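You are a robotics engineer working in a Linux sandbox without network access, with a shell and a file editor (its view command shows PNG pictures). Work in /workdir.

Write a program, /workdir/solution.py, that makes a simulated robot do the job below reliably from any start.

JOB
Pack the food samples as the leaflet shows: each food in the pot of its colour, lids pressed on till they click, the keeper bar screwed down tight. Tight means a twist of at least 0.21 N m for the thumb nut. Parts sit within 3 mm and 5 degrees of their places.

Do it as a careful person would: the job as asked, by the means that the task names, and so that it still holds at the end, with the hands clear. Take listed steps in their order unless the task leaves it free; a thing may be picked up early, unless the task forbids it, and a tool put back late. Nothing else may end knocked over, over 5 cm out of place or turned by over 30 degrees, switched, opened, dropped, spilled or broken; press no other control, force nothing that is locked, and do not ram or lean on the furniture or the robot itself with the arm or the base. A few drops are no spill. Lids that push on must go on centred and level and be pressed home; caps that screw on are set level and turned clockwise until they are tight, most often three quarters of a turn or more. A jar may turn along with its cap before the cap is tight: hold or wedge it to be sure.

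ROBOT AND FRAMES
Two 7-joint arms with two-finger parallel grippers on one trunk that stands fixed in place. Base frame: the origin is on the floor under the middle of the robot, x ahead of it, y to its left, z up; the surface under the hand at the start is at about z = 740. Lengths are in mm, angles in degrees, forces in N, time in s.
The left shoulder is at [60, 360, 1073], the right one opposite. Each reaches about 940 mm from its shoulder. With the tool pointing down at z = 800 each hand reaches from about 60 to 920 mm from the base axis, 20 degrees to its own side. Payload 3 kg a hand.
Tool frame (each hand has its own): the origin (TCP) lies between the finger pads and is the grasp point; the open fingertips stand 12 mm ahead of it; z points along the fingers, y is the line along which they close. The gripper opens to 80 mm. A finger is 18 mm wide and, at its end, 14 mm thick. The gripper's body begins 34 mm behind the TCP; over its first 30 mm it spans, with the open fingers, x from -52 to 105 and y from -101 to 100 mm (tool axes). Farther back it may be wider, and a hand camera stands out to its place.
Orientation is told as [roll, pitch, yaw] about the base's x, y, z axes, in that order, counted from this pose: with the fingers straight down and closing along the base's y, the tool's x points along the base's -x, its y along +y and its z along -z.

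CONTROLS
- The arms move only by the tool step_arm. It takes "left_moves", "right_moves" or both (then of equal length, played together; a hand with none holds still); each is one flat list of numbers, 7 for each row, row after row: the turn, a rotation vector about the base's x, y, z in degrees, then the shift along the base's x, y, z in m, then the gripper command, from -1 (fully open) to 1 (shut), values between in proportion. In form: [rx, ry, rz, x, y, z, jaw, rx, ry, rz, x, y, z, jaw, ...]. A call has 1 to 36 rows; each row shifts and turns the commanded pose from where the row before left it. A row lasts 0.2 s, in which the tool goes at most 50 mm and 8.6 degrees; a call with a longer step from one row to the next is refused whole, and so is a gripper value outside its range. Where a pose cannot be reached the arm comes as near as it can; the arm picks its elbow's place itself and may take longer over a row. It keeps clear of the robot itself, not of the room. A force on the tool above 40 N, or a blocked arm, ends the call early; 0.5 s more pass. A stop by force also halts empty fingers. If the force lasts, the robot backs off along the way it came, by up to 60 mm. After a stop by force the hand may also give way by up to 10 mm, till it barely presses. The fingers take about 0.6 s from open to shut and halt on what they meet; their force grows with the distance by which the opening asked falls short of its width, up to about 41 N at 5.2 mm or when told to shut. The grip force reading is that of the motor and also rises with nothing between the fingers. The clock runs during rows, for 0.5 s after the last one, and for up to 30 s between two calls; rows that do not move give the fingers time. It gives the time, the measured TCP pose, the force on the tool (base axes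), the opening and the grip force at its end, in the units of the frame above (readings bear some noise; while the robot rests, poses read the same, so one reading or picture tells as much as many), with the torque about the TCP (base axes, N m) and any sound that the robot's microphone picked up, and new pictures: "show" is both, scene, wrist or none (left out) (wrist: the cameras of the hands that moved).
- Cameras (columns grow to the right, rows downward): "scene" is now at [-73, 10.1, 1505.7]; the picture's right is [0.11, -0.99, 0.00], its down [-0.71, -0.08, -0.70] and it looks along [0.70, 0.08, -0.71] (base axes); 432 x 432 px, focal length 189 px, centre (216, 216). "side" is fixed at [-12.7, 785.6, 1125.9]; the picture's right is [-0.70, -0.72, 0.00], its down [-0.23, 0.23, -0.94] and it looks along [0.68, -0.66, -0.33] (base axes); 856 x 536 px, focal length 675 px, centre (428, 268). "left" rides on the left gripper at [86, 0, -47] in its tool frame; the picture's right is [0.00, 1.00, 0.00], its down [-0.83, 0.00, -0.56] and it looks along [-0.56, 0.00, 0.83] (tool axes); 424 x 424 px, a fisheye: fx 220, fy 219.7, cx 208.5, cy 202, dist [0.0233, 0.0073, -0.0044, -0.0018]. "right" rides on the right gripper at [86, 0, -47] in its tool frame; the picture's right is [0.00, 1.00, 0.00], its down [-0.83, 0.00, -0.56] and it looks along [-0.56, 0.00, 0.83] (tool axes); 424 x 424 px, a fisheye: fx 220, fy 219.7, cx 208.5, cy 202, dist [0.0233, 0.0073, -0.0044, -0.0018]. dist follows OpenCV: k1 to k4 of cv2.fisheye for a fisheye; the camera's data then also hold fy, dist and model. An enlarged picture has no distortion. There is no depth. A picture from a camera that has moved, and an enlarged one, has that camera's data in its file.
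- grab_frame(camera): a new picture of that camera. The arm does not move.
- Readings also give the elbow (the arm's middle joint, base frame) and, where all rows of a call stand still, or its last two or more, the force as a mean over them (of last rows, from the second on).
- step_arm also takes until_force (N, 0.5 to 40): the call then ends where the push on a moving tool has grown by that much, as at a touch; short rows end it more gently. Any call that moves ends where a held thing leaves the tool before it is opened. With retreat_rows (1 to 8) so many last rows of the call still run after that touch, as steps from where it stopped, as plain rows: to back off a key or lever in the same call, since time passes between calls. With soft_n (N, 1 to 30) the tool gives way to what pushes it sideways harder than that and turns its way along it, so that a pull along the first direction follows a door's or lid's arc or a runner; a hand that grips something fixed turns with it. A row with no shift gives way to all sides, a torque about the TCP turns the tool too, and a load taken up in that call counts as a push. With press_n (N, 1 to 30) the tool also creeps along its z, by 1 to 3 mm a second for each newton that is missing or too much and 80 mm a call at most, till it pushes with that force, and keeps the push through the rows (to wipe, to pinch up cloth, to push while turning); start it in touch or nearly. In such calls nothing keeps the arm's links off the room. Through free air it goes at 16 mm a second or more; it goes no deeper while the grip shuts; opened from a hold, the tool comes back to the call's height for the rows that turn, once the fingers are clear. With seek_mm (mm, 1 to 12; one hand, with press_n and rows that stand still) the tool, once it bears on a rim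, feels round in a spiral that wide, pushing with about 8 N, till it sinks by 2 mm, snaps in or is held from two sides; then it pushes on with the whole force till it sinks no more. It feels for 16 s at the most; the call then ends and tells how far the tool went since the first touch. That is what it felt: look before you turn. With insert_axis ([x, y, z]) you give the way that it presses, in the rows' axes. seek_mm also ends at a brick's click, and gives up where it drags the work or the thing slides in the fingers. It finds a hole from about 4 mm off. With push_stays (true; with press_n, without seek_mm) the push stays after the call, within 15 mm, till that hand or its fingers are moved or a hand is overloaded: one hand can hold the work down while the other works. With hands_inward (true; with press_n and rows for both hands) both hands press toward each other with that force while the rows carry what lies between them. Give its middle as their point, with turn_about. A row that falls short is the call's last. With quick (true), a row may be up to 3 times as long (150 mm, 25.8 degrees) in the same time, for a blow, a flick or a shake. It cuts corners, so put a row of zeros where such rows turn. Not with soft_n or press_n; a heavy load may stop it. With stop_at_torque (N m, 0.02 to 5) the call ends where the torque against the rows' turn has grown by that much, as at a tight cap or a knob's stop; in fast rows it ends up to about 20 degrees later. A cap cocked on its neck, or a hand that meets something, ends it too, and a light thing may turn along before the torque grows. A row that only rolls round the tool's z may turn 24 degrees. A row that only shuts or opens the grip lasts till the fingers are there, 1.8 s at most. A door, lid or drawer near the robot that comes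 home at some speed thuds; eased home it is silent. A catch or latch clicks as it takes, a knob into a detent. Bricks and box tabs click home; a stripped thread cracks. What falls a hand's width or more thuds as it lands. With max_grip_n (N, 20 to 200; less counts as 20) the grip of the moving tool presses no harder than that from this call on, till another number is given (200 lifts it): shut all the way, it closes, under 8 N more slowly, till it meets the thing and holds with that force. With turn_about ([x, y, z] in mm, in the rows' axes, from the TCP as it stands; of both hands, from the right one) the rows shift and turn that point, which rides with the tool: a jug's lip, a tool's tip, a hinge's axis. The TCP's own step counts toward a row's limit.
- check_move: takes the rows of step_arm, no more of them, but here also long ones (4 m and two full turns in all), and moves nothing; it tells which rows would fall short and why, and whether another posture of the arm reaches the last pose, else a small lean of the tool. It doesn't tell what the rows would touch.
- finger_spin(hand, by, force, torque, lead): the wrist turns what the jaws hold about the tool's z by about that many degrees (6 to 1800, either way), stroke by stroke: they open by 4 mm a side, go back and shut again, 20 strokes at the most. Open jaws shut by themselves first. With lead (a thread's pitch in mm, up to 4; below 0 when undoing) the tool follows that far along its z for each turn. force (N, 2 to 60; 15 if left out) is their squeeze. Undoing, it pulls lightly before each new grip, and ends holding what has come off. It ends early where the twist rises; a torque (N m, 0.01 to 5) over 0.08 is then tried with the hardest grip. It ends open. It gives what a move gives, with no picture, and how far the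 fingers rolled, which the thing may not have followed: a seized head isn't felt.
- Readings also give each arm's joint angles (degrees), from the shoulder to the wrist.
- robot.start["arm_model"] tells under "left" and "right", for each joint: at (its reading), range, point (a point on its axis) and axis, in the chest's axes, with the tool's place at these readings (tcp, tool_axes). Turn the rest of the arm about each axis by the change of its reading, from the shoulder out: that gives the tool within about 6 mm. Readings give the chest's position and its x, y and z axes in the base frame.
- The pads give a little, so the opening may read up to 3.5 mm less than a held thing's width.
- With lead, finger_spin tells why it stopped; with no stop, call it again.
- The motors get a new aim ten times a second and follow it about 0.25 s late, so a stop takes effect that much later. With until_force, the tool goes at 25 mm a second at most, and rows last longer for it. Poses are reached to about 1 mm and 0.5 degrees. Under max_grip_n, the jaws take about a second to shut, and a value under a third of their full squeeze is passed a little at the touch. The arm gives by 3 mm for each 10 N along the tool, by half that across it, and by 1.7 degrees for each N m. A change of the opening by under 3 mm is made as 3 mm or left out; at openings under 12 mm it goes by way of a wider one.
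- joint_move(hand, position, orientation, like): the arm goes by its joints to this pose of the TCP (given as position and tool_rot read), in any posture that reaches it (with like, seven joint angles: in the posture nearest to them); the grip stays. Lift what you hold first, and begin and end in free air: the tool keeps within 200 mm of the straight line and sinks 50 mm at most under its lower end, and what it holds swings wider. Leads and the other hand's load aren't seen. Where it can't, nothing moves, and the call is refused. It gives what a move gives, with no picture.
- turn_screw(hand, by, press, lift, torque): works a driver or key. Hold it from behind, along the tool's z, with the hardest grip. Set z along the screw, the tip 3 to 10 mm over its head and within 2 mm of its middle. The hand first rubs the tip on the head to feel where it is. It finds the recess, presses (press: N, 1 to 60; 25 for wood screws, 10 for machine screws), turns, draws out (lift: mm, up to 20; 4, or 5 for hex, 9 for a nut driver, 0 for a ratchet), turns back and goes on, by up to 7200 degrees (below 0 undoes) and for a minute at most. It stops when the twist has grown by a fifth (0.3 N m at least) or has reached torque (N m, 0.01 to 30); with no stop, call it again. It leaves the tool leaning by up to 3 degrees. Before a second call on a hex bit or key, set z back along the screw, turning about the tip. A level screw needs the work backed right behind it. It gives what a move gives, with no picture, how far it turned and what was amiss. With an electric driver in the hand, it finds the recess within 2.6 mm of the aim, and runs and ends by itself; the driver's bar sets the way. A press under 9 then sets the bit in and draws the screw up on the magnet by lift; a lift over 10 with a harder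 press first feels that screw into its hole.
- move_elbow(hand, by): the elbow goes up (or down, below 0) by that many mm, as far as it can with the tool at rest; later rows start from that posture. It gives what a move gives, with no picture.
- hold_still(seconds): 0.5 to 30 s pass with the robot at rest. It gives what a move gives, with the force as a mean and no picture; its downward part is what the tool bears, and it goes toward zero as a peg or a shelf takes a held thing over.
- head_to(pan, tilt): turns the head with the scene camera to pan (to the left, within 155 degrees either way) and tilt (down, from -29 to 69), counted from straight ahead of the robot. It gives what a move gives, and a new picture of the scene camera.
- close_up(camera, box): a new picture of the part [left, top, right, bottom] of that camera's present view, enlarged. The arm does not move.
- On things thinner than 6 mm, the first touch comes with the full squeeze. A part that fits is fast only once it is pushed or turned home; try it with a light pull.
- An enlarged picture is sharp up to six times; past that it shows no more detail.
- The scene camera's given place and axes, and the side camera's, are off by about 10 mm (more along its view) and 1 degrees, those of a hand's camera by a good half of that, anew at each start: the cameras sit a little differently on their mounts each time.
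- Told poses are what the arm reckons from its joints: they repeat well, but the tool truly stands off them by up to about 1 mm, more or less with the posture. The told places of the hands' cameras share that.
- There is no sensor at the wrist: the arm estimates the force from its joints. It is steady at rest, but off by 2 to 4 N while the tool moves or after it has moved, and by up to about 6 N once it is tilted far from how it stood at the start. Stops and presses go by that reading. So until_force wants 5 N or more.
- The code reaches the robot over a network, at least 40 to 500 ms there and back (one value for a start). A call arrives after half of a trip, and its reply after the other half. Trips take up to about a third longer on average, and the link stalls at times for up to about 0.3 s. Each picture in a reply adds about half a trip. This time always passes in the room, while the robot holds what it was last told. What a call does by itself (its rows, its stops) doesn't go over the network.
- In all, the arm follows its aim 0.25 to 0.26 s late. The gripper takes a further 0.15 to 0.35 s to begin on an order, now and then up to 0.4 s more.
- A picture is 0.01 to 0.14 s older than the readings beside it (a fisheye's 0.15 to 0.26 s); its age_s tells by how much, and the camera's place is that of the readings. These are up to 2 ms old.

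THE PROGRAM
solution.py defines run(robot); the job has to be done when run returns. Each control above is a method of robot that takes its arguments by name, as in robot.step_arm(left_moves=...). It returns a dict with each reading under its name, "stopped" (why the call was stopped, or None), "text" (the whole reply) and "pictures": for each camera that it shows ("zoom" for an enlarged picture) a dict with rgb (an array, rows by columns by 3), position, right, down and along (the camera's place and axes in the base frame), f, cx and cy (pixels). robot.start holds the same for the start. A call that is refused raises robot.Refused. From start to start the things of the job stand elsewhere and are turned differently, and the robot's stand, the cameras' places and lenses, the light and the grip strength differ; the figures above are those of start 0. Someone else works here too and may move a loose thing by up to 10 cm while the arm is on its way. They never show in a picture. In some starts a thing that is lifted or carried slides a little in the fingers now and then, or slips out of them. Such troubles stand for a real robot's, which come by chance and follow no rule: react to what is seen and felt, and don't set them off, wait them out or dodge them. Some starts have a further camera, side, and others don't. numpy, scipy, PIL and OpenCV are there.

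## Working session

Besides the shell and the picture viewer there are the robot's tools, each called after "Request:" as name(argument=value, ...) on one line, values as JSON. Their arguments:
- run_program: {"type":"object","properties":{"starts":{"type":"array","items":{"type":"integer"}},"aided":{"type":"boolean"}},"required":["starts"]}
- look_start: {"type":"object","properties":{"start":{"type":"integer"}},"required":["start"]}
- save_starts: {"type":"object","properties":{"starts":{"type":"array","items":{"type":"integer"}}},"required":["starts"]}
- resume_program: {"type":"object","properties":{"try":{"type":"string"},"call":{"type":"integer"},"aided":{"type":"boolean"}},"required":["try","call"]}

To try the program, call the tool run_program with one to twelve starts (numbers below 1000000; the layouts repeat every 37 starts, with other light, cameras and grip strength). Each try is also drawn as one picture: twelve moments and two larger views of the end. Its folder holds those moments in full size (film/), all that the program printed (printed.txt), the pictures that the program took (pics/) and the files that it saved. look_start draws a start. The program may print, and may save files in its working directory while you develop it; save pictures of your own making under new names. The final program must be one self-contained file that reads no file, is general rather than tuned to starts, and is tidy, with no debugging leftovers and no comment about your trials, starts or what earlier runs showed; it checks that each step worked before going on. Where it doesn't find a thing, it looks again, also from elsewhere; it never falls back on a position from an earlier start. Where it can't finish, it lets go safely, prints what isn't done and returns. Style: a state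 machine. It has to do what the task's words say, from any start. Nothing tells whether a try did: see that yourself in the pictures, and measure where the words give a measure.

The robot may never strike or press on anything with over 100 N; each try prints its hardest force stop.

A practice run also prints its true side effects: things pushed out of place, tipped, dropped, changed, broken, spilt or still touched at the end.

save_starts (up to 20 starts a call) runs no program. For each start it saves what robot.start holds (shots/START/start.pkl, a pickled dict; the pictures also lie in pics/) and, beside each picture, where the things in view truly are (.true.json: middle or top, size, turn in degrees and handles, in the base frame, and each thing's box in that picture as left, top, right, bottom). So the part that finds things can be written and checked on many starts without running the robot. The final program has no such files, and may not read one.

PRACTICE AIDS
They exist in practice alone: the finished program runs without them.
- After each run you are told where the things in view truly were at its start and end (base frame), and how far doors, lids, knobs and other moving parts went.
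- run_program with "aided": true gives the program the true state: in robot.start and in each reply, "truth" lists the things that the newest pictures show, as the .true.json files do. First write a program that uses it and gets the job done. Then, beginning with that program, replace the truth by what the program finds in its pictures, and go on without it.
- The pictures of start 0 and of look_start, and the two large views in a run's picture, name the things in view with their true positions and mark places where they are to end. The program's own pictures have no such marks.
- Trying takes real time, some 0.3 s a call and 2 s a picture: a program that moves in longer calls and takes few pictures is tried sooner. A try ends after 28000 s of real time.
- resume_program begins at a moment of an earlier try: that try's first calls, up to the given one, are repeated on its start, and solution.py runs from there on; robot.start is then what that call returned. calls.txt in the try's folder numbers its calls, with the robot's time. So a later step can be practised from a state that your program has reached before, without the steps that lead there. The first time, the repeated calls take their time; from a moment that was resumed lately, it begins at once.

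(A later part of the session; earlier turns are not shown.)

View /workdir/v.png

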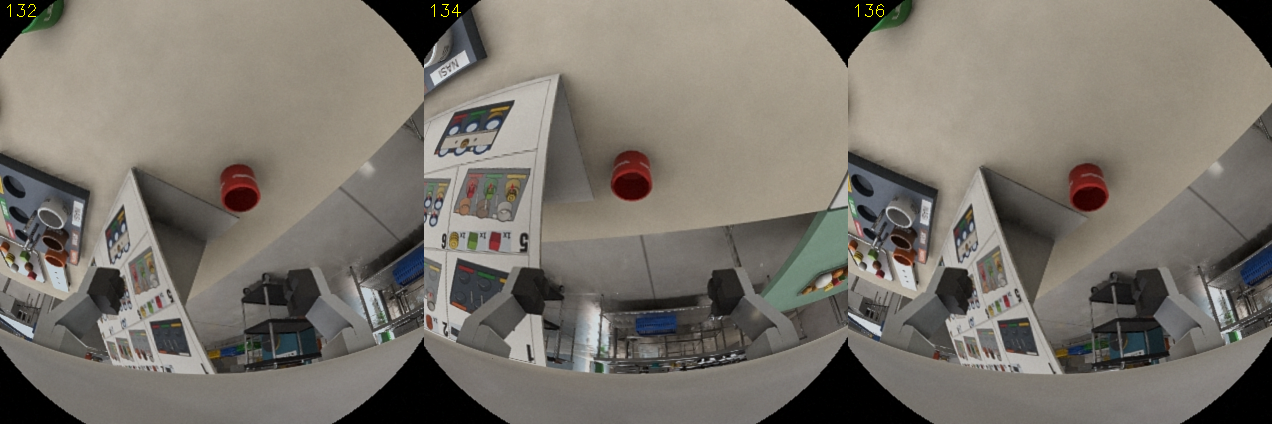

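```bash
cd /workdir && wc -l src/*.py && cat src/f_plan.py
```

```text
   103 src/a_head.py
   205 src/b_arm.py
   140 src/c_view.py
   201 src/d_shapes.py
   512 src/e_bench.py
   294 src/f_plan.py
   620 src/g_job.py
  2075 total

# ---------------------------------------------------------------- planning

# tips: height of the fingertips over the part's foot; spare: how much wider than the part the jaws open
Grip = namedtuple("Grip", "tips spare force")
GRIPS = {"pot": Grip(29.5, 16, 25), "food": Grip(9.5, 17, None), "lid": Grip(2.5, 14, 200),
         "bar": Grip(3.0, 16, 200), "nut": Grip(6.5, 14, 30)}
LEANS = (0, 6, -6, 12, -12, 18, -18, 24, -24, 30, 36, 42)
RIGHTING_LEANS = (0, -12, 12, -21, 24, -27, -30, -36, 36, 48, 54, 57, 60)
BAR_SKEWS = (0, 12, -12, 24, -24, 32, -32)      # jaws set askew let a lean bring a far bar into reach
HOVER = 100.0           # the camera looks from this far behind a grasp
CARRY_FOOT = TABLE + STUD_TOP + 16
RELEASE_SPARE = 8.0
RELAY_COST = 12.0
DETOURS = ((0, 0), (0, 50), (70, 0), (70, 50), (-80, 0), (-80, 50), (150, 0), (150, 60), (-160, 50),
           (250, 60), (250, 150))       # by how much a way is drawn in toward the shoulder, and raised

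Stance = namedtuple("Stance", "cost pose")
Plan = namedtuple("Plan", "cost arm pick place stop")    # stop: where it is set down on the way, or None


def clearance(pose, gap, cloud, load=None):
    """Distance between the cloud and the hand, with what it carries: (part, its frame in the tool's)."""
    frame = pose.frame
    near = cloud[(np.abs(cloud[:, :2] - pose.p[:2]) < 230).all(1) & (cloud[:, 2] > pose.p[2] - 90)]
    boxes = np.array(BODY_BOXES + finger_boxes(gap), float)
    body = boxes[:len(BODY_BOXES)] * frame.axes[2]
    least = min(pose.p[2] + body.min(1).sum(1).min() - TABLE - 4, 50.0)
    pairs = [(frame.into(near), boxes)]
    if load:
        hull = load[0].shape.hull
        pairs.append(((frame @ load[1]).into(near), np.array([[hull.min(0), hull.max(0)]])))
    for points, bounds in pairs if len(near) else ():
        outside = np.maximum(np.maximum(bounds[:, 0] - points[:, None], points[:, None] - bounds[:, 1]), 0)
        least = min(least, np.sqrt((outside * outside).sum(2).min()))
    return float(least)


def grasp_pose(part, frame, yaw, lean):
    """The pose in which the jaws hold the part, as it stands at this frame."""
    tilt, tips = np.radians(lean), GRIPS[part.kind].tips
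    if part.upset and part.pitch == 90:     # by its round side, or else by its faces
        tips = part.radius - 8 if abs(wrap(yaw - frame.yaw, 180)) < 45 else part.height - 14
    height = tips + FINGERTIP * np.cos(tilt) + 9 * abs(np.sin(tilt))
    return Pose(frame.p + height * UP + 7 * np.sin(tilt) * turn(yaw)[:, 0], yaw, lean)


def level_pose(held, place, yaw):
    """The pose in which a part, held like this in the tool frame, stands level at the place."""
    lean = float(np.degrees(np.arctan2(held.axes[0, 2], -held.axes[2, 2])))
    return Pose(place - Pose(np.zeros(3), yaw, lean).frame.out(held.p), yaw, lean)


def grip_width(part, frame, yaw):
    skew = turn(yaw - frame.yaw)
    if part.kind == "bar":
        return (2 * part.radius + 14 * abs(skew[1, 0])) / abs(skew[0, 0])
    return float(np.ptp(part.shape.hull @ skew[:, 1]))


def turned_over(part, held, lean):
    """A held round part's pitch, and its frame in the tool's, once the tool has this lean."""
    tool = Pose(np.zeros(3), 0, lean).frame
    middle, axis = (tool @ held).out(part.shape.middle), (tool @ held).axes @ part.shape.axis
    pitch = int(round(np.degrees(np.arctan2(np.hypot(axis[0], axis[1]), axis[2]))))
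    frame = Frame.at(*(middle - tipped(part.form, pitch).middle), np.degrees(np.arctan2(axis[1], axis[0])))
    return pitch, tool.inverse() @ frame


class Planner:
    """Chooses arms, grasps and ways."""

    def __init__(self, bench, arms):
        self.bench, self.arms = bench, arms
        self.failed = []        # (arm, pose) in which the present step has gone wrong

    def rate(self, arm, pose, gap, cloud, lean_cost, spare=0.0):
        """The cost of working in this pose; None if it is out of reach or too tight."""
        ways = [pose.backed(HOVER), pose.raised(60)]
        if not all(arm.reaches(p, spare) for p in [pose] + ways):
            return None
        room = min(clearance(p, gap, cloud) for p in [pose, pose.backed(15), pose.backed(40)] + ways)
        if room < (1.5 if spare else 2.5):
            return None
        failures = sum(other is arm and apart(old.p, pose.p) < 30 and abs(old.yaw - pose.yaw) < 25
                       and abs(old.lean - pose.lean) < 9 for other, old in self.failed)
        return (lean_cost * abs(pose.lean) + 30 * max(1 - room / 12, 0) ** 2 + 0.01 * abs(arm.roll(pose))
                + 15 * failures)

    def picks(self, arm, part, frame, lean, cloud, skews=(0,), spare=0.0):
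        """The ways to take the part with this lean.  With spare, the arm may go nearer to its limits."""
        period = {"bar": 180}.get(part.kind, 90 if part.shape.period else 15)
        stances = []
        for yaw in (yaw for skew in skews for yaw in arm.yaws(frame.p, frame.yaw + skew, period)):
            pose, width = grasp_pose(part, frame, yaw, lean), grip_width(part, frame, yaw)
            cost = self.rate(arm, pose, min(width + GRIPS[part.kind].spare, 80), cloud, 0.3, spare)
            if cost is not None:
                askew = (2.0 if part.kind == "bar" else 0.6) * abs(width - 2 * part.radius)
                stances.append(Stance(cost + askew, pose))
        return stances

    def places(self, arm, part, seat, lean, cloud):
        """The ways to put the part on its seat with this lean."""
        stances = []
        for yaw in arm.yaws(seat.p, seat.yaw, 180 if part.kind == "bar" else 10):
            pose = grasp_pose(part, seat, yaw, lean)
            if part.kind == "nut" and (lean or abs(arm.roll(pose) - arm.roll_range.mean()) > 50):
                continue
            cost = self.rate(arm, pose, 2 * part.radius + RELEASE_SPARE, cloud, 0.4 if part.kind == "food" else 1.0)
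            if cost is not None:
                stances.append(Stance(cost, pose))
        return stances

    @staticmethod
    def pair(arm, part, frame, seat, picks, places):
        """The best plan out of these picks and places."""
        def cost(pick, place):
            swing = place.pose.yaw - pick.pose.yaw
            askew = part.shape.period and abs(wrap(frame.yaw + swing - seat.yaw, part.shape.period)) > 1
            return pick.cost + place.cost + 0.01 * (abs(swing) + abs(pick.pose.yaw - arm.pose.yaw)) + 5 * askew

        plans = [Plan(cost(pick, place), arm, pick.pose, place.pose, None) for pick in picks for place in places]
        return min(plans, key=lambda plan: plan.cost, default=None)

    def direct(self, part, frame, seat, cloud, places):
        best = None
        for (arm, lean), stances in places.items():
            if best is None or min(stance.cost for stance in stances) + 0.3 * abs(lean) < best.cost:
                plan = self.pair(arm, part, frame, seat, self.picks(arm, part, frame, lean, cloud), stances)
                if plan and (best is None or plan.cost < best.cost):
                    best = plan
        return best

    def free_spots(self, part, cloud):
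        """Empty places to set the part down on, the near and roomy ones first.  Food stays on its tray."""
        bench = self.bench
        if part.kind == "food" and bench.tray:
            spots = [(spot, np.inf) for spot in bench.tray.out(lattice(spread(84, 21), spread(44, 22), [TRAY_FLOOR]))]
            cloud = cloud[cloud[:, 2] > TABLE + TRAY_SIZE[2] + 1]
        else:
            spots = bench.spots
        yaws = part.frame.yaw + np.arange(0, 180, 45 if part.kind == "bar" else 180)
        (wanted, weight), rated = (110, 10) if part.pitch else (40, 4), []
        for frame, margin in ((Frame.at(*spot, yaw), margin) for spot, margin in spots for yaw in yaws):
            gaps = np.maximum(np.abs(frame.into(cloud)) - part.shape.size / 2, 0)
            room = min(np.hypot(gaps[:, 0], gaps[:, 1]).min(), margin - 10)
            if room > 20:
                rated.append((apart(frame.p, part.frame.p) - weight * min(room, wanted), frame))
        return [frame for _, frame in sorted(rated, key=lambda entry: entry[0])]

    def relay(self, part, seat, cloud, places, limit=np.inf, spare=0.0):
        """A plan that first takes the part to a spot from which it can be seated well."""
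        skews = BAR_SKEWS if part.kind == "bar" else (0,) if part.shape.period else (0, 3, 6, 9, 12)
        picks = {(arm, lean): self.picks(arm, part, part.frame, lean, cloud, skews, spare)
                 for lean in LEANS for arm in self.arms}
        picks = {key: sorted(stances, key=lambda stance: stance.cost)[:4] for key, stances in picks.items() if stances}
        order = sorted(picks, key=lambda key: picks[key][0].cost)[:4]
        easiest = min(stance.cost for stances in places.values() for stance in stances)
        good = {key: stances for key, stances in places.items() if min(s.cost for s in stances) < easiest + 3}
        best, found = None, 0
        for stop in self.free_spots(part, cloud) if order else ():
            onward = self.direct(part, stop, seat, cloud, good)
            for arm, lean in order if onward else ():
                plan = self.pair(arm, part, part.frame, stop, picks[arm, lean], self.picks(arm, part, stop, lean, cloud))
                cost = plan.cost - 0.3 * abs(lean) + onward.cost + RELAY_COST if plan else np.inf
                found += bool(plan)
                if cost < (best.cost if best else limit):
                    best = plan._replace(cost=cost, stop=stop)
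            if found > 24:
                break
        return best

    def put_down(self, arm, part, held, yaw, spots, cloud):
        """The pose and the spot for setting down a part that is held like this; None if there are none."""
        def cost(pose):
            mouth = (pose.frame @ held).yaw - arm.bearing(pose.p) - 180     # a lying pot is to face the arm
            rating = self.rate(arm, pose, 2 * part.radius + 2 * RELEASE_SPARE, cloud, 0)
            return np.inf if rating is None else (rating + 0.01 * abs(pose.yaw - yaw)
                                                  + 0.05 * abs(wrap(mouth)) * (part.pitch > 45))

        for spot in spots:
            first = spot.yaw - (level_pose(held, spot.p, 0).frame @ held).yaw
            pose = min((level_pose(held, spot.p, yaw) for yaw in
                        arm.yaws(spot.p, first, 180 if part.kind == "bar" else 30)), key=cost)
            if cost(pose) < 10:
                return pose, spot
        return None

    def righting(self, part):
        """A plan that takes an upset part to a free spot, turned toward upright as far as the room allows."""
        cloud, options = self.bench.obstacles(part), []
        for arm, lean in ((arm, lean) for arm in self.arms for lean in RIGHTING_LEANS):
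            for pick in sorted(self.picks(arm, part, part.frame, lean, cloud), key=lambda pick: pick.cost)[:4]:
                for last_lean in RIGHTING_LEANS:
                    pitch, held = turned_over(part, pick.pose.frame.inverse() @ part.frame, last_lean)
                    tilt = wrap(pitch, 90)      # what is left for it to fall by when it is let go
                    on_edge = part.kind == "lid" and pitch - tilt == 90
                    if abs(tilt) < (7 if on_edge else 34) and pitch - tilt <= part.pitch:
                        cost = pick.cost + 0.3 * abs(last_lean) + pitch - tilt + abs(tilt)
                        options.append((cost, arm, pick.pose, replace(part, pitch=pitch), held))
        spots = self.free_spots(part, cloud)[:40:2]
        for cost, arm, pick, turned, held in sorted(options, key=lambda option: option[0])[:30]:
            landing = self.put_down(arm, turned, held, pick.yaw, spots, cloud)
            if landing:
                return Plan(cost, arm, pick, *landing)
        return None

    def plan(self, part, seat, beneath):
        """How to bring the part to its seat, or at least nearer to it.  beneath: what it is put on."""
        if part.upset:
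            return self.righting(part)
        cloud, above = self.bench.obstacles(part), self.bench.obstacles(part, *beneath)
        places = {(arm, lean): self.places(arm, part, seat, lean, above) for lean in LEANS for arm in self.arms}
        places = {key: stances for key, stances in places.items() if stances}
        if not places:
            return None
        best = self.direct(part, part.frame, seat, cloud, places)
        easiest = min(stance.cost for stances in places.values() for stance in stances)
        if best is None or best.cost > easiest + RELAY_COST + 4:
            best = self.relay(part, seat, cloud, places, best.cost if best else np.inf) or best
        return best or self.relay(part, seat, cloud, places, spare=11.0)

    def follow(self, plan, part):
        """The plan with its grasp set on the part's newest frame; None if that grasp will not do."""
        yaw = plan.pick.yaw
        if part.shape.period:
            skews = BAR_SKEWS if part.kind == "bar" else (0,)
            yaw += min((wrap(part.frame.yaw + skew - yaw, 90) for skew in skews), key=abs)
        pose = grasp_pose(part, part.frame, yaw, plan.pick.lean)
        gap = min(grip_width(part, part.frame, yaw) + GRIPS[part.kind].spare, 80)
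        rating = self.rate(plan.arm, pose, gap, self.bench.obstacles(part), 0, 13)
        if rating is None or apart(pose.p, plan.pick.p) > 15:
            return None
        return plan._replace(pick=pose)

    def delivery(self, plan, part, held, place, beneath):
        """The yaw at which the part, held like this, is best put on the place; None if none will do."""
        cloud, planned = self.bench.obstacles(part, *beneath), plan.place.yaw
        if part.kind == "bar":
            askew = place.yaw - (level_pose(held, place.p, planned).frame @ held).yaw
            yaws = plan.arm.yaws(place.p, planned + askew, 180)
        else:
            yaws = plan.arm.yaws(place.p, planned, 10)
        return next((yaw for yaw in sorted(yaws, key=lambda yaw: abs(yaw - planned)) if self.rate(
            plan.arm, level_pose(held, place.p, yaw), plan.arm.gap + RELEASE_SPARE, cloud, 0, 3) is not None), None)

    def lay_by(self, plan, part, held):
        """The plan changed to putting the held part down on a free spot; None if none is in reach."""
        cloud = self.bench.obstacles(part)
        landing = self.put_down(plan.arm, part, held, plan.arm.pose.yaw, self.free_spots(part, cloud), cloud)
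        return landing and Plan(plan.cost, plan.arm, plan.pick, *landing)

    def pressing(self, lid):
        """A plan whose pose sets the shut fingertips on the middle of a seated lid; None if there is none."""
        cloud = self.bench.obstacles(*self.bench.lids, *self.bench.pots.values())
        top, plans = lid.frame.p + (lid.height + 1) * UP, []
        for arm, lean in ((arm, lean) for arm in self.arms for lean in LEANS[:8]):
            for yaw in arm.yaws(top, 0, 15):
                pose = Pose(top, yaw, lean).backed(FINGERTIP).raised(9 * abs(np.sin(np.radians(lean))))
                cost = self.rate(arm, pose, 0, cloud, 1.0)
                if cost is not None:
                    plans.append(Plan(cost + 0.01 * apart(arm.pose.p, top), arm, pose, pose, None))
        return min(plans, key=lambda plan: plan.cost, default=None)

    def vantage(self, arm, point, height, swing=0.0, lean=0.0):
        """A pose that high over the point from which the arm's camera sees it; None if there is none."""
        bearing, tilt, cloud = arm.bearing(point), np.radians(lean), self.bench.obstacles()
        camera = Pose(np.zeros(3), 0, lean).frame.out(CAMERA)
        ahead = -camera[0] - (height + camera[2]) * np.tan(np.radians(22) - tilt)
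        for back in (*range(0, 240, 20), -20, -40, -60):
            pose = Pose(point + height * UP + ahead * turn(bearing + swing)[:, 0] - back * turn(bearing)[:, 0],
                        bearing + swing, lean)
            if arm.reaches(pose) and clearance(pose, 80, cloud) > 25:
                return pose
        return None

    def route(self, arm, goal, load=None):
        """Poses by way of which the arm gets to the goal through free air."""
        cloud = self.bench.obstacles(*(load[:1] if load else ()))
        gap = max(arm.gap, arm.opening)
        needed = min(14.0, *(clearance(pose, gap, cloud, load) - 1 for pose in (arm.pose, goal)))
        spare = 5 if arm.reaches(arm.pose, 5) and arm.reaches(goal, 5) else 16

        def drawn_in(pose, by, rise):
            return replace(pose, p=pose.p - by * turn(arm.bearing(pose.p))[:, 0] + rise * UP)

        for back, rise in DETOURS:
            ways = [drawn_in(arm.pose, back, rise), drawn_in(goal, back, rise), goal] if back or rise else [goal]
            poses = [pose for a, b in zip([arm.pose] + ways, ways) for pose in a.steps_to(b, 20, 8)]
            if all(arm.reaches(pose, spare) for pose in poses) and all(
                    clearance(pose, gap, cloud, load) > max(needed, 0.5) for pose in poses):
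                return ways
        return None
```

```bash
cd /workdir && cat src/g_job.py | sed -n 1,420p
```

```text
# ---------------------------------------------------------------- the job

class State(Enum):
    SURVEY = auto()
    CALIBRATE = auto()
    CHOOSE = auto()
    SEARCH = auto()
    APPROACH = auto()
    GRASP = auto()
    CARRY = auto()
    SET_DOWN = auto()
    SEAT = auto()
    PRESS = auto()
    CHECK = auto()
    PRESS_AGAIN = auto()
    SPIN = auto()
    TIGHTEN = auto()
    INSPECT = auto()
    RECOVER = auto()
    GIVE_UP = auto()
    DONE = auto()


Step = namedtuple("Step", "kind colour")
STEPS = ([Step(kind, colour) for kind in ("pot", "food", "lid") for colour in WELLS]
         + [Step("bar", None), Step("nut", None)])
SURVEY_SPOTS = {"right": ((690, -200), (430, -250)), "left": ((430, 130), (690, 130), (690, 470), (430, 470))}
SEARCH_SPOTS = lattice([430, 630, 830], [-400, -150, 100, 350, 600], [TABLE])
CALIBRATION_VIEWS = ((0, 0), (60, -10), (-60, -10), (0, -25), (0, 20))      # swing, lean
SEATS = {"pot": WELL_FLOOR, "food": POT_RIM - 7.5, "lid": LID_SEAT, "bar": BAR_SEAT, "nut": BAR_SEAT + 10}
NEAR = 28.0             # the last look is taken from this far behind a grasp
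SHIFTS = [(0.0, 0.0, 0.0)] + [(x, y, 0.0) for x, y, _ in np.vstack([ring(1.2, 0, 6), ring(2.4, 0, 12)])]
TWISTS = [(0.0, 0.0, angle) for angle in (0, 1.2, -1.2, 2.4, -2.4, 3.6, -3.6)]
RIMS = {"pot": [(CARRIER_TOP, SHIFTS)], "lid": [(POT_RIM, SHIFTS)], "nut": [(STUD_TOP, SHIFTS)],
        "bar": [(STUD_TOP, SHIFTS), (PIN_TOP, TWISTS)]}
THREAD_LEAD = 1.25
TIGHT, FIRM, HARDEST = 0.3, 0.46, 0.6      # twists of the nut, in N m
MOST_SETBACKS = 8       # in one step


class Job:
    """The state machine: each state is the method of its name, and returns the next state."""

    def __init__(self, robot):
        self.robot = robot
        self.arms = [Arm(robot, side) for side in ("right", "left")]
        self.bench = Bench([arm.shoulder for arm in self.arms])
        self.planner = Planner(self.bench, self.arms)
        self.todo = list(STEPS)
        self.views = []
        self.part = self.plan = None
        self.last_places = []   # where the part may be, if it is out of sight
        self.held = None        # the part's frame in the tool's, while it is in the jaws
        self.first_fit = None   # how it showed there before it was lifted
        self.grip_gap = 0.0
        self.loose_lids = []    # seated lids that have not been heard to click
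        self.failed_state = None
        self.setbacks = self.attempts = 0

    def run(self, state=State.SURVEY):
        while state is not State.DONE:
            try:
                state = self.enter(state)
            except (Trouble, self.robot.Refused) as trouble:
                print(f"{state.name.lower()}: {trouble}")
                self.setbacks, self.failed_state = self.setbacks + 1, state
                state = State.RECOVER if self.setbacks <= MOST_SETBACKS else State.GIVE_UP

    def enter(self, state):
        return getattr(self, state.name.lower())()

    # ------------------------------------------------------------ helpers

    @property
    def arm(self):
        return self.plan.arm

    @property
    def seat_frame(self):
        kind, colour = self.todo[0]
        return self.bench.carrier @ Frame.at(*WELLS.get(colour, (0, 0)), SEATS[kind])

    @property
    def beneath(self):
        """The parts that the present one is put on."""
        bench, (kind, colour) = self.bench, self.todo[0]
        return {"pot": [], "bar": bench.lids, "nut": [bench.bar]}.get(kind, [bench.pots.get(colour)])

    @property
    def foot(self):
        """Height of the held part's foot above the table."""
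        return self.arm.tool.out(self.held.p)[2] - TABLE

    @property
    def holding(self):
        return self.held is not None and abs(self.arm.gap - self.grip_gap) < 5 and self.arm.squeeze > 0.9

    def load(self, arm):
        return (self.part, self.held) if self.held and arm is self.arm else None

    def move(self, arm, goal):
        arm.untwist()
        ways = self.planner.route(arm, goal, self.load(arm))
        if ways is None:
            raise Trouble(f"the {arm.side} arm finds no free way")
        arm.go(*ways)

    def park(self, arms):
        for arm in arms:
            if np.linalg.norm(arm.pose.p - arm.rest.p) > 10:
                self.move(arm, arm.rest)

    def travel(self, arm, goal):
        """Send this arm to the goal, once the other one is out of the way."""
        self.park(other for other in self.arms if other is not arm)
        self.move(arm, goal)

    def look(self, arm):
        """A picture in which what the hand carries is masked."""
        view = arm.look()
        if self.load(arm):
            view.hide((view.tool @ self.held).out(self.part.shape.hull))
        return view

    def views_of(self, point):
        """Pictures of this place, one after the other, from all sides that an arm can reach."""
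        arms = [self.arm] if self.held else sorted(self.arms, key=lambda arm: apart(arm.pose.p, point))
        past_bar = 150.0 * (self.held is not None and self.part.kind == "bar")
        for swing, side in ((0, 1), (50, -1), (-50, 1)):
            for arm in arms:
                target = np.array([*point[:2], TABLE]) + side * past_bar * turn(arm.bearing(point) + swing)[:, 1]
                pose = self.planner.vantage(arm, target, 210, swing, -10)
                if pose and apart(pose.p, target) < 120 and self.planner.route(arm, pose, self.load(arm)):
                    self.travel(arm, pose)
                    yield self.look(arm)
                    break

    def find_carrier_again(self):
        if not any(self.bench.locate_carrier(view) for view in self.views_of(self.bench.carrier.p)):
            raise Trouble("the carrier is not in sight")

    def sighted(self, view, frame, sure):
        """Take up a new measure of the part.  False if the planned grasp no longer suits it."""
        part = self.part
        note("sight", part.name, frame.p, frame.p - part.frame.p, frame.yaw, sure)
        if not sure:
            self.lose_sight(part.frame.p)
            self.bench.update([view])
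            raise Trouble(f"the {part.name} is not where it was")
        part.frame, part.seen_from = frame, np.linalg.norm(frame.p - view.eye.p)
        plan = self.planner.follow(self.plan, part)
        self.plan = plan or self.plan
        return plan is not None

    def lose_sight(self, *places):
        self.last_places, self.held, self.part.frame, self.part.pitch = list(places), None, None, 0

    def follow_slide(self, view):
        """Take up how the part has moved in the jaws since it was gripped."""
        first = self.first_fit
        fit = self.part.track_in_hand(view, first.frame, 0.8 * first.support)
        slide = fit.frame @ first.frame.inverse()
        shift = np.linalg.norm(slide.out(self.held.p) - self.held.p)
        swing = np.degrees(Rotation.from_matrix(slide.axes).magnitude())
        note("in hand", slide.out(self.held.p) - self.held.p, swing, first.support, fit.support, fit.count, self.arm.gap)
        if fit.support > 0.7 * first.support and (shift > 1.5 or swing > 2.5):
            self.held, self.first_fit = slide @ self.held, first._replace(frame=fit.frame)

    def holding_pose(self, place, height, hop=(0.0, 0.0, 0.0)):
        """The pose in which the held part stands level over the place, its foot at this height."""
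        point = np.array([place.p[0] + hop[0], place.p[1] + hop[1], TABLE + height])
        return level_pose(self.held, point, self.plan.place.yaw + hop[2])

    def aim(self, place):
        """Suit the planned placing to how the part really lies in the jaws."""
        yaw = self.planner.delivery(self.plan, self.part, self.held, place, [] if self.plan.stop else self.beneath)
        if yaw is None:
            raise Trouble(f"held like this, the {self.part.name} cannot be put in its place")
        self.plan = self.plan._replace(place=replace(self.plan.place, yaw=yaw))

    def find_way_in(self, place, rim, hops, offset):
        """Lower the part past a rim, trying small hops till it sinks.  Returns the offset that worked."""
        arm = self.arm
        for hop in hops:
            goal = self.holding_pose(place, rim + 2.5, offset + hop)
            if self.foot > rim + 12 and arm.feel(goal.raised(5)) or arm.settle(goal):
                raise Trouble(f"something is in the way of the {self.part.name}")
            met = arm.sink(7, 1.5, until_force=6)
            if self.foot > rim - 3 and (not met or self.foot < rim - 1.5):
                arm.sink(6, 1.5, until_force=12 if met else 6)
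            note("hop", np.array(hop), self.foot - rim, (arm.tool.p - goal.p)[:2], np.array(arm.reading("wrist_force")))
            if self.foot < rim - 2.5:
                return offset + hop
            arm.sink(-4, 4)
        raise Trouble(f"the {self.part.name} does not find its way in")

    def let_go(self, spare=RELEASE_SPARE + 1):
        arm = self.arm
        push = arm.reading("wrist_force")[2]
        if push > 6:
            arm.sink(-0.3 * (push - 2), 3.0)
        self.part.frame, self.part.seen_from = arm.tool @ self.held, np.inf
        self.held, wide = None, arm.gap + spare
        if self.part.upset:             # it settles between the jaws
            arm.jaws(arm.gap + 5)
            arm.call("hold_still", seconds=1.5)
        arm.jaws(wide)
        note("released", np.array(arm.reading("wrist_force")), arm.gap, arm.sounds)
        self.withdraw()

    def withdraw(self):
        self.arm.go(self.arm.pose.backed(12), stride=6)
        self.arm.go(self.arm.pose.backed(HOVER - 12), stride=30)

    def in_place(self, view):
        """Whether this view shows the present part where it belongs."""
        bench, part = self.bench, self.part
        bench.locate_carrier(view)
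        if part.kind == "food":
            return bench.filled(view, self.beneath[0])
        frame, score = bench.measure(view, part, self.seat_frame, 5)
        note("check", part.name, frame.p - self.seat_frame.p, score)
        return score > (0.3 if part.kind == "pot" else 0.5) and apart(frame.p, self.seat_frame.p) < 4

    def next_step(self):
        self.todo.pop(0)
        self.planner.failed, self.last_places = [], []
        self.setbacks = self.attempts = 0
        return State.CHOOSE

    def stroke(self, height):
        """Turn the nut a little, with a light push that keeps the carrier still.

        Returns the twist that it took, and whether the pads have slid on it.
        """
        arm = self.arm
        if arm.settle(Pose(np.array([*self.bench.carrier.p[:2], height]), arm.pose.yaw)):
            raise Trouble("something is in the way to the thumb nut")
        slack, twists = arm.twist, []
        arm.jaws(0, max_grip_n=200)
        if abs(arm.gap - self.grip_gap) > 4:
            raise Trouble("the jaws do not hold the thumb nut")
        gripped_at = arm.pose.p[2]
        arm.sink(6, 3)
        while len(twists) < 10 and max(twists, default=slack) < slack + HARDEST:
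            arm.send([np.array([0, 0, -2.5, 0, 0, 0])])
            twists.append(arm.twist)
        slid = gripped_at - arm.pose.p[2] > 1.4
        note("stroke", arm.pose.yaw, np.array(twists) - slack, gripped_at - arm.pose.p[2], arm.reading("wrist_force")[2], arm.sounds.count("pop"), arm.sounds.count("snap"))
        arm.jaws(44)
        twist = np.mean(sorted(twists)[-3:]) - (slack + arm.twist) / 2
        arm.sink(-6, 6)
        return twist, slid

    # ------------------------------------------------------------ states

    def survey(self):
        """Look over the table with both hands, balance their colours and find the carrier."""
        for arm in self.arms:
            arm.go(arm.pose.at_height(SURVEY_HEIGHT))
        self.views = []
        for arm in self.arms:
            views = []
            for x, y in SURVEY_SPOTS[arm.side]:
                arm.go(Pose(np.array([x, y, SURVEY_HEIGHT]), 12.0 * self.setbacks * (-1) ** self.setbacks))
                views.append(arm.look())
            arm.go(arm.rest)
            if arm.lens.gain is None:
                arm.lens.gain = TABLE_COLOUR / table_colour(views)
            self.views += views
        for view in self.views:
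            view.refresh()
        self.bench.carrier = find_carrier(self.views)
        if self.bench.carrier is None:
            raise Trouble("the carrier is not in sight")
        self.bench.find_furniture(self.views)
        return State.CALIBRATE

    def calibrate(self):
        """Learn how each camera sits on its hand from views of the carrier, then find the parts."""
        bench = self.bench
        for arm in self.arms:
            views, frames = [], []
            for swing, lean in CALIBRATION_VIEWS:
                pose = self.planner.vantage(arm, bench.carrier.out([0, 0, CARRIER_TOP]), 165, swing, lean)
                if pose:
                    self.travel(arm, pose)
                    view = arm.look()
                    fit = fit_empty_carrier(view, bench.carrier, 32)
                    note("calib view", swing, lean, fit.support, fit.count)
                    if fit.support > 0.5:
                        views.append(view)
                        frames.append(fit.frame)
            carrier, miss = calibrate(arm.lens, views, frames) if len(views) > 2 else (None, np.inf)
            note("calib", arm.side, miss, arm.lens.error, carrier and carrier.p, carrier and carrier.yaw)
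            if miss > 0.5:
                arm.lens.error = np.zeros(7)
                raise Trouble(f"the {arm.side} camera does not agree with itself")
            bench.carrier = carrier
        for view in self.views:
            view.refresh()
        bench.find_furniture(self.views)
        bench.update(self.views)
        bench.find_spots(self.views)
        self.views, self.setbacks = [], 0
        return State.CHOOSE

    def choose(self):
        """Take up the leaflet's next step."""
        if self.loose_lids:
            return State.PRESS_AGAIN
        if not self.todo:
            return State.INSPECT
        bench, (kind, colour) = self.bench, self.todo[0]
        if kind == "lid":
            self.part = min((lid for lid in bench.lids if not lid.seated),
                            key=lambda lid: apart(lid.frame.p, bench.carrier.p) if lid.frame else np.inf)
        else:
            self.part = {"pot": bench.pots.get(colour), "food": bench.foods.get(colour),
                         "bar": bench.bar, "nut": bench.nut}[kind]
        if self.part.seated:            # the nut is on its thread
            return State.TIGHTEN
        return State.APPROACH if self.part.frame else State.SEARCH

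    def search(self):
        """Look for the part: first round the place where it was, then all over the table."""
        bench, part = self.bench, self.part
        likely = self.last_places + ([bench.tray.p] if part.kind == "food" and bench.tray else [])
        spots = likely + sorted(filter(bench.open_to_arms, SEARCH_SPOTS),
                                key=lambda spot: min((apart(spot, place) for place in likely), default=0))
        for arm in self.arms:
            arm.opening = 80.0
        for spot in spots:
            views = list(self.views_of(spot))
            if views and part.kind == "food":
                bench.find_tray(views)
            bench.update(views, part)
            if part.frame and apart(part.frame.p, spot) > 50:
                views += self.views_of(part.frame.p)
            if part.frame and bench.make_out(views, part):
                return State.APPROACH
        print(f"the {part.name} is nowhere to be seen")
        return State.GIVE_UP

    def approach(self):
        """Plan the move of the part and look at it from above the grasp."""
        bench, part = self.bench, self.part
        self.attempts += 1
        plan = self.planner.plan(part, self.seat_frame, self.beneath)
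        if plan is None or self.attempts > 2 * MOST_SETBACKS:
            self.lose_sight(part.frame.p)
            raise Trouble(f"no arm can bring the {part.name} to its place")
        self.plan = plan
        note("plan", part.name, part.pitch, plan.arm.side, plan.cost, plan.pick, plan.place, plan.stop and plan.stop.p)
        self.arm.opening = min(grip_width(part, part.frame, plan.pick.yaw) + GRIPS[part.kind].spare, 80.0)
        self.travel(self.arm, plan.pick.backed(HOVER))
        view = self.arm.look()
        bench.update([view])
        frame, score = bench.measure(view, part, part.frame, 8)
        note("score", score)
        return State.GRASP if self.sighted(view, frame, score > 0.4) else State.APPROACH

    def grasp(self):
        """Go down round the part, look once more, take it and lift it."""
        arm, part = self.arm, self.part
        if arm.feel(self.plan.pick.backed(NEAR)):
            raise Trouble(f"something is in the way to the {part.name}")
        view = arm.look()
        fit = part.track(view, part.frame, 4)
        note("support", fit.support, fit.count)
        if not self.sighted(view, fit.frame, fit.support > 0.45):
            arm.go(arm.pose.backed(HOVER - NEAR))
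            return State.APPROACH
        pick = self.plan.pick
        if arm.feel(pick.backed(NEAR - 5)) or arm.feel(pick):
            raise Trouble(f"something is in the way to the {part.name}")
        width = grip_width(part, part.frame, pick.yaw)
        if part.kind == "food":
            arm.pinch(2 * part.radius)
        else:
            arm.jaws(0, max_grip_n=GRIPS[part.kind].force)
        note("gripped", arm.gap, width, arm.squeeze, arm.tool.p - pick.p)
        if arm.squeeze < GENTLE or not min(width, 2 * part.radius) - 6 < arm.gap < width + 4:
            raise Trouble(f"the jaws do not hold the {part.name}")
        view = arm.look()
        yaw = part.frame.yaw if part.shape.period else pick.yaw
        skew = wrap(pick.yaw - yaw, 90)     # the closing jaws may have turned it by as much
        fit = part.track(view, Frame.at(*part.frame.p, yaw), 3, np.linspace(0, skew, 1 + int(abs(skew) / 2)))
        self.held, self.grip_gap = view.tool.inverse() @ fit.frame, arm.gap
        if part.kind == "nut":              # the jaws hide much of it, and shift it only along their own line
            self.held = self.held.moved(0.7 * (view.tool.into(part.frame.p) - self.held.p) * [1, 0, 0])
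        self.first_fit = None if part.kind == "food" or part.pitch else part.track_in_hand(view, self.held, 0.0)
        note("held", self.held.p, fit.frame.p - part.frame.p, fit.frame.yaw - yaw, fit.support, fit.count)
        arm.go(pick.raised(12), stride=6)
        arm.go(pick.raised(CARRY_FOOT - part.frame.p[2]), stride=30)
        return State.CARRY

    def carry(self):
        """Bring the part over its place and see how it lies in the jaws and where the place now is."""
        arm, part, place = self.arm, self.part, self.plan.stop or self.seat_frame
        if part.upset:
            part.pitch, self.held = turned_over(part, self.held, self.plan.place.lean)
        self.aim(place)
        self.travel(arm, self.holding_pose(place, CARRY_FOOT - TABLE))
        view = arm.look()
        if not self.holding:
            raise Trouble(f"the {part.name} has slipped out")
        if self.first_fit:
            self.follow_slide(view)
        if self.plan.stop:
            return State.SET_DOWN
        view.hide((view.tool @ self.held).out(part.shape.hull))
        if not self.bench.locate_carrier(view):
            self.find_carrier_again()
            self.aim(self.seat_frame)
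            self.travel(arm, self.holding_pose(self.seat_frame, CARRY_FOOT - TABLE))
        elif apart(place.p, self.seat_frame.p) > 6:
            raise Trouble("the carrier has been moved")
```

```bash
cd /workdir && cat src/g_job.py | sed -n 420,640p; cat src/a_head.py; cat build.py; cat x6.py
```

```text
            raise Trouble("the carrier has been moved")
        self.aim(self.seat_frame)
        return State.SEAT

    def set_down(self):
        """Put the part on the spot from which it is taken up anew; if tipped, it comes to rest by itself."""
        arm, part, stop = self.arm, self.part, self.plan.stop
        if arm.feel(self.holding_pose(stop, stop.p[2] - TABLE + 9)):
            raise Trouble(f"something is in the way of the {part.name}")
        arm.sink(9.5, 1.5, until_force=6)
        note("set down", self.foot, np.array(arm.reading("wrist_force")))
        self.let_go(2 * RELEASE_SPARE)
        part.frame = Frame.at(*part.frame.p[:2], stop.p[2], part.frame.yaw)
        part.pitch = 90 * round(part.pitch / 90)
        if part.pitch == 90:            # it may roll
            self.lose_sight(stop.p)
            return State.SEARCH
        return State.APPROACH

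    def seat(self):
        """Lower the part into its place, past each rim that it has to find."""
        arm, part, place = self.arm, self.part, self.seat_frame
        arm.sounds = ""
        if part.kind == "food":
            if arm.settle(self.holding_pose(place, SEATS["food"])):
                raise Trouble(f"the {part.name} does not go into its pot")
        else:
            offset = np.zeros(3)
            for rim, hops in RIMS[part.kind]:
                offset = self.find_way_in(place, rim, hops, offset)
            rest = SEATS[part.kind] + {"nut": 7, "lid": 1}.get(part.kind, 0)
            arm.sink(self.foot - rest - 3, 4, until_force=TOUCH + 4)
            for _ in range(3):
                if self.foot - rest > 1.5:
                    arm.sink(self.foot - rest + 3, 1.5, until_force=TOUCH)
            note("down", self.foot - rest, np.array(arm.reading("wrist_force")))
            if not -2.2 < self.foot - rest < 3:
                raise Trouble(f"the {part.name} does not come to rest in its place")
        if not self.holding:
            raise Trouble(f"the {part.name} has slipped out")
        if part.kind == "lid":
            return State.PRESS
        if part.kind == "nut":
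            return State.SPIN
        self.let_go()
        return State.CHECK

    def press(self):
        """Push the lid home till it clicks."""
        arm = self.arm
        for _ in range(14):
            if "snap" in arm.sounds:
                self.let_go()
                return State.CHECK
            if arm.reading("wrist_force")[2] > 33 or self.foot < LID_SEAT - 6:
                break
            arm.sink(1.5, 1.0)
            note("press", self.foot - LID_SEAT, np.array(arm.reading("wrist_force")), arm.sounds)
        raise Trouble("the lid does not click")

    def check(self):
        """See that the part sits where it belongs, from elsewhere too if there is doubt."""
        part = self.part
        if not (self.in_place(self.arm.look()) or any(map(self.in_place, self.views_of(self.seat_frame.p)))):
            self.lose_sight(self.seat_frame.p)
            raise Trouble(f"the {part.name} is not in its place")
        part.frame, part.seated = self.seat_frame, True
        if part.kind == "food":
            part.frame = part.frame.moved((POT_FLOOR - SEATS["food"]) * UP)
        if part.kind == "lid" and "snap" not in self.arm.sounds:
            self.loose_lids.append(part)
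        return self.next_step()

    def press_again(self):
        """Press on a lid that may not be home, with the shut fingertips."""
        self.plan = self.planner.pressing(self.loose_lids[0])
        if self.plan is None:
            raise Trouble("a lid cannot be reached")
        arm, touch = self.arm, self.plan.place
        arm.opening = 0.0
        self.travel(arm, touch.raised(50))
        if arm.feel(touch.raised(8)) or not arm.sink(40, 1.5, until_force=28) or arm.tool.p[2] < touch.p[2] - 6:
            raise Trouble("a lid is not on its pot")
        note("pressed again", arm.tool.p - touch.p, np.array(arm.reading("wrist_force")), arm.sounds[-40:])
        self.withdraw()
        self.loose_lids.pop(0)
        return State.CHOOSE

    def spin(self):
        """Run the nut down its thread till it meets the bar."""
        arm, self.held = self.arm, None
        self.part.frame, self.part.seated = self.seat_frame, True
        for _ in range(5):
            reply = arm.call("finger_spin", hand=arm.side, by=720, force=20, torque=0.08, lead=THREAD_LEAD)
            arm.opening = arm.gap
            note("spin", reply["fingers rolled"], reply["strokes"], arm.tool.p, arm.gap)
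            if reply["stopped"]:
                return State.TIGHTEN
        raise Trouble("the nut does not come down on the bar")

    def tighten(self):
        """Turn the nut in short strokes.  It rubs on the bar for a while, so one sign of its stop is too few."""
        arm, bench = self.arm, self.bench
        grasp = grasp_pose(bench.nut, self.seat_frame, 0, 0)
        first, last = arm.bearing(grasp.p) + arm.roll_range[::-1] + [-15, 30]
        arm.opening, arm.sounds = 44.0, ""
        if apart(arm.pose.p, grasp.p) > 5 or arm.pose.p[2] > grasp.p[2] + 15:
            self.travel(arm, Pose(grasp.p + 60 * UP, first))
        over_pins = max(arm.pose.p[2], grasp.p[2] + 5)
        arm.go(arm.pose.at_height(over_pins), Pose(grasp.p, first).at_height(over_pins))
        if arm.feel(Pose(grasp.p, first - 6)):
            raise Trouble("something is in the way to the thumb nut")
        signs, tightest = 0, 0.0
        while signs < 3 and arm.pose.yaw > last:
            before, pops = bench.carrier, arm.sounds.count("pop")
            twist, slid = self.stroke(grasp.p[2])
            view = arm.look()
            view.hide(self.seat_frame.out(NUT.hull))
            turned_along = bench.locate_carrier(view) and wrap(before.yaw - bench.carrier.yaw) > 4
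            tightest = max(tightest, twist)
            note("twist", twist, slid, turned_along)
            if tightest > TIGHT:
                plain_stop = twist > HARDEST - 0.05 or arm.sounds.count("pop") > pops
                signs += (slid or turned_along or twist > FIRM) + 2 * plain_stop
            elif turned_along:
                break
        self.withdraw()
        arm.call("hold_still", seconds=3.0)
        if arm.sounds.count("pop") > arm.sounds.count("snap"):
            self.loose_lids = list(bench.lids)
        if not signs:
            raise Trouble("the nut is not tight yet")
        return self.next_step()

    def inspect(self):
        """A last look at the packed carrier, and the hands away from it."""
        bench, unseen = self.bench, [*self.bench.lids, self.bench.bar, self.bench.nut]
        for view in self.views_of(bench.carrier.p):
            if bench.locate_carrier(view):
                fits = {part: part.track(view, part.frame, 3) for part in unseen}
                note("inspect", *[f"{p.kind} {f.support:.2f} {apart(f.frame.p, p.frame.p):.1f}" for p, f in fits.items()])
                unseen = [part for part, fit in fits.items()
                          if fit.support < 0.4 or apart(fit.frame.p, part.frame.p) > 3]
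            if not unseen:
                break
        for part in unseen:
            print(f"not seen in its place: {part.name}")
        self.park(self.arms)
        return State.DONE

    def recover(self):
        """Get clear of what went wrong and decide how to go on."""
        if not self.bench.spots:
            return State.SURVEY
        if self.plan is None:
            return State.CHOOSE
        arm, part = self.arm, self.part
        if self.held:
            arm.call("hold_still", seconds=1.0)
        if self.holding:
            if self.foot < CARRY_FOOT - TABLE - 2:
                arm.go(arm.pose.raised(CARRY_FOOT - TABLE - self.foot), stride=8)
            if self.setbacks % 2 == 0 or self.plan.stop:
                self.planner.failed.append((arm, self.plan.place))
                self.plan = self.planner.lay_by(self.plan, part, self.held) or self.plan
            return State.CARRY
        lost_at_seat = self.held and self.failed_state in (State.SEAT, State.PRESS)
        if self.held:
            self.lose_sight(arm.tool.p, *[self.plan.pick.p] * (apart(arm.tool.p, self.plan.pick.p) > 60))
        elif part.frame and self.failed_state in (State.APPROACH, State.GRASP):
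            self.planner.failed.append((arm, self.plan.pick))
        if arm.tool.p[2] < CARRY_FOOT + 30:
            if self.failed_state is not State.PRESS_AGAIN:
                arm.jaws(max(arm.opening, arm.gap + RELEASE_SPARE))
            self.withdraw()
        return State.CHECK if lost_at_seat and part.kind != "nut" else State.CHOOSE

    def give_up(self):
        """Put down what is held, take the hands away and tell what is left."""
        left = [" ".join(filter(None, reversed(step))) for step in self.todo] + ["lid pressed home"] * len(self.loose_lids)
        print("not done:", ", ".join(left) or "the last look")
        for stage in (self.recover, self.unload, lambda: self.park(self.arms)):
            with suppress(Trouble, self.robot.Refused):
                stage()
        return State.DONE

    def unload(self):
        """Lay the held part on a free spot, or else on whatever is beneath the hand."""
        plan = self.holding and self.planner.lay_by(self.plan, self.part, self.held)
        if plan:
            self.plan = plan
            with suppress(Trouble):
                self.carry()
                self.set_down()
        if self.holding:
            self.arm.sink(self.foot, 4, until_force=6)
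            self.let_go()


def run(robot):
    Job(robot).run()
"""Pack the food samples as the leaflet shows.

Order of work: six pots into the carrier, each food into the pot of its colour, six lids,
the keeper bar, the thumb nut.  Lengths are in mm, angles in degrees, forces in N.
"""
from collections import namedtuple
from contextlib import suppress
from dataclasses import dataclass, field, replace
from enum import Enum, auto
from functools import lru_cache

import cv2
import numpy as np
from scipy.optimize import least_squares
from scipy.spatial.transform import Rotation

TABLE = 740.0
UP = np.array([0.0, 0.0, 1.0])


class Trouble(Exception):
    """A step did not work out; the job recovers and tries it again."""


# ---------------------------------------------------------------- geometry

def turn(yaw, pitch=0.0):
    """Rotation by pitch about y, then by yaw about z."""
    a, b = np.radians([yaw, pitch])
    ca, sa, cb, sb = np.cos(a), np.sin(a), np.cos(b), np.sin(b)
    return np.array([[ca * cb, -sa, ca * sb], [sa * cb, ca, sa * sb], [-sb, 0.0, cb]])


def wrap(angle, period=360.0):
    return (angle + period / 2) % period - period / 2


def unit(vectors):
    return vectors / np.maximum(np.linalg.norm(vectors, axis=-1, keepdims=True), 1e-9)


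def apart(a, b):
    """Horizontal distance."""
    return float(np.hypot(a[0] - b[0], a[1] - b[1]))


def lattice(*axes):
    return np.stack(np.meshgrid(*axes, indexing="ij"), -1).reshape(-1, len(axes)).astype(float)


def spread(reach, step):
    count = int(round(reach / step))
    return np.arange(-count, count + 1) * step


def ring(radius, z, count=32, centre=(0.0, 0.0)):
    a = (np.arange(count) + 0.5) * 2 * np.pi / count
    return np.stack([centre[0] + radius * np.cos(a), centre[1] + radius * np.sin(a),
                     np.full(count, float(z))], 1)


def ring_edge(radius, z, count=32, centre=(0.0, 0.0)):
    """Rows of (point, tangent) along a level circle."""
    points = ring(radius, z, count, centre)
    return np.hstack([points, np.cross(UP, points - [*centre, z]) / radius])


def line_edge(a, b, count):
    """Rows of (point, tangent) along a straight edge."""
    a, b = np.array(a, float), np.array(b, float)
    share = (np.arange(count)[:, None] + 0.5) / count
    return np.hstack([a + share * (b - a), np.tile(unit(b - a), (count, 1))])


@dataclass(frozen=True, eq=False)
class Frame:
    """A place and its axes."""
    p: np.ndarray
    axes: np.ndarray

    @staticmethod
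    def at(x, y, z, yaw=0.0, pitch=0.0):
        return Frame(np.array([x, y, z], float), turn(yaw, pitch))

    @property
    def yaw(self):
        return float(np.degrees(np.arctan2(-self.axes[0, 1], self.axes[1, 1])))

    def out(self, points):
        return np.asarray(points, float) @ self.axes.T + self.p

    def into(self, points):
        return (np.asarray(points, float) - self.p) @ self.axes

    def moved(self, shift):
        return Frame(self.p + shift, self.axes)

    def __matmul__(self, inner):
        return Frame(self.out(inner.p), self.axes @ inner.axes)

    def inverse(self):
        return Frame(-self.p @ self.axes, self.axes.T)

"""build.py [run call [state] [experiment.py]]"""
import sys,glob,pickle,base64
src=''.join(open(f).read() for f in sorted(glob.glob('/workdir/src/*.py')))+open('/workdir/dev_wrap.py').read()
a=sys.argv[1:]
if a:
    run=sorted(glob.glob(f'/workdir/runs/{a[0]}*'),key=len)[0]
    calls,snaps,base=pickle.load(open(run+'/trace.pkl','rb'))
    c=[s for s in snaps if s[0]==int(a[1]) and (len(a)<3 or a[2]=='-' or s[1]==a[2])][0]
    src+=f'\nRESUME=({c[0]},{c[1]!r},{base64.b64encode(c[2])!r})\n'
    if a[0].startswith('034'):
        from tr import *
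        src=''.join(open(f).read() for f in sorted(glob.glob('/workdir/src/*.py')))+open('/workdir/dev_wrap.py').read()+f'\nRESUME=({c[0]},{c[1]!r},{base64.b64encode(c[2])!r})\n'
        src+='_SPOTS=%r\n'%[[float(x) for x in (*s,m)] for s,m in Trace(a[0]).spots()]
    if len(a)>3: src+=open(a[3]).read()
    print(run,c[:2])
open('/workdir/solution.py','w').write(src)
compile(src,'s','exec')
def experiment(j,s):
    Job.inspect=lambda self: State.DONE
    j.todo=j.todo[:1]; j.run(s)
```

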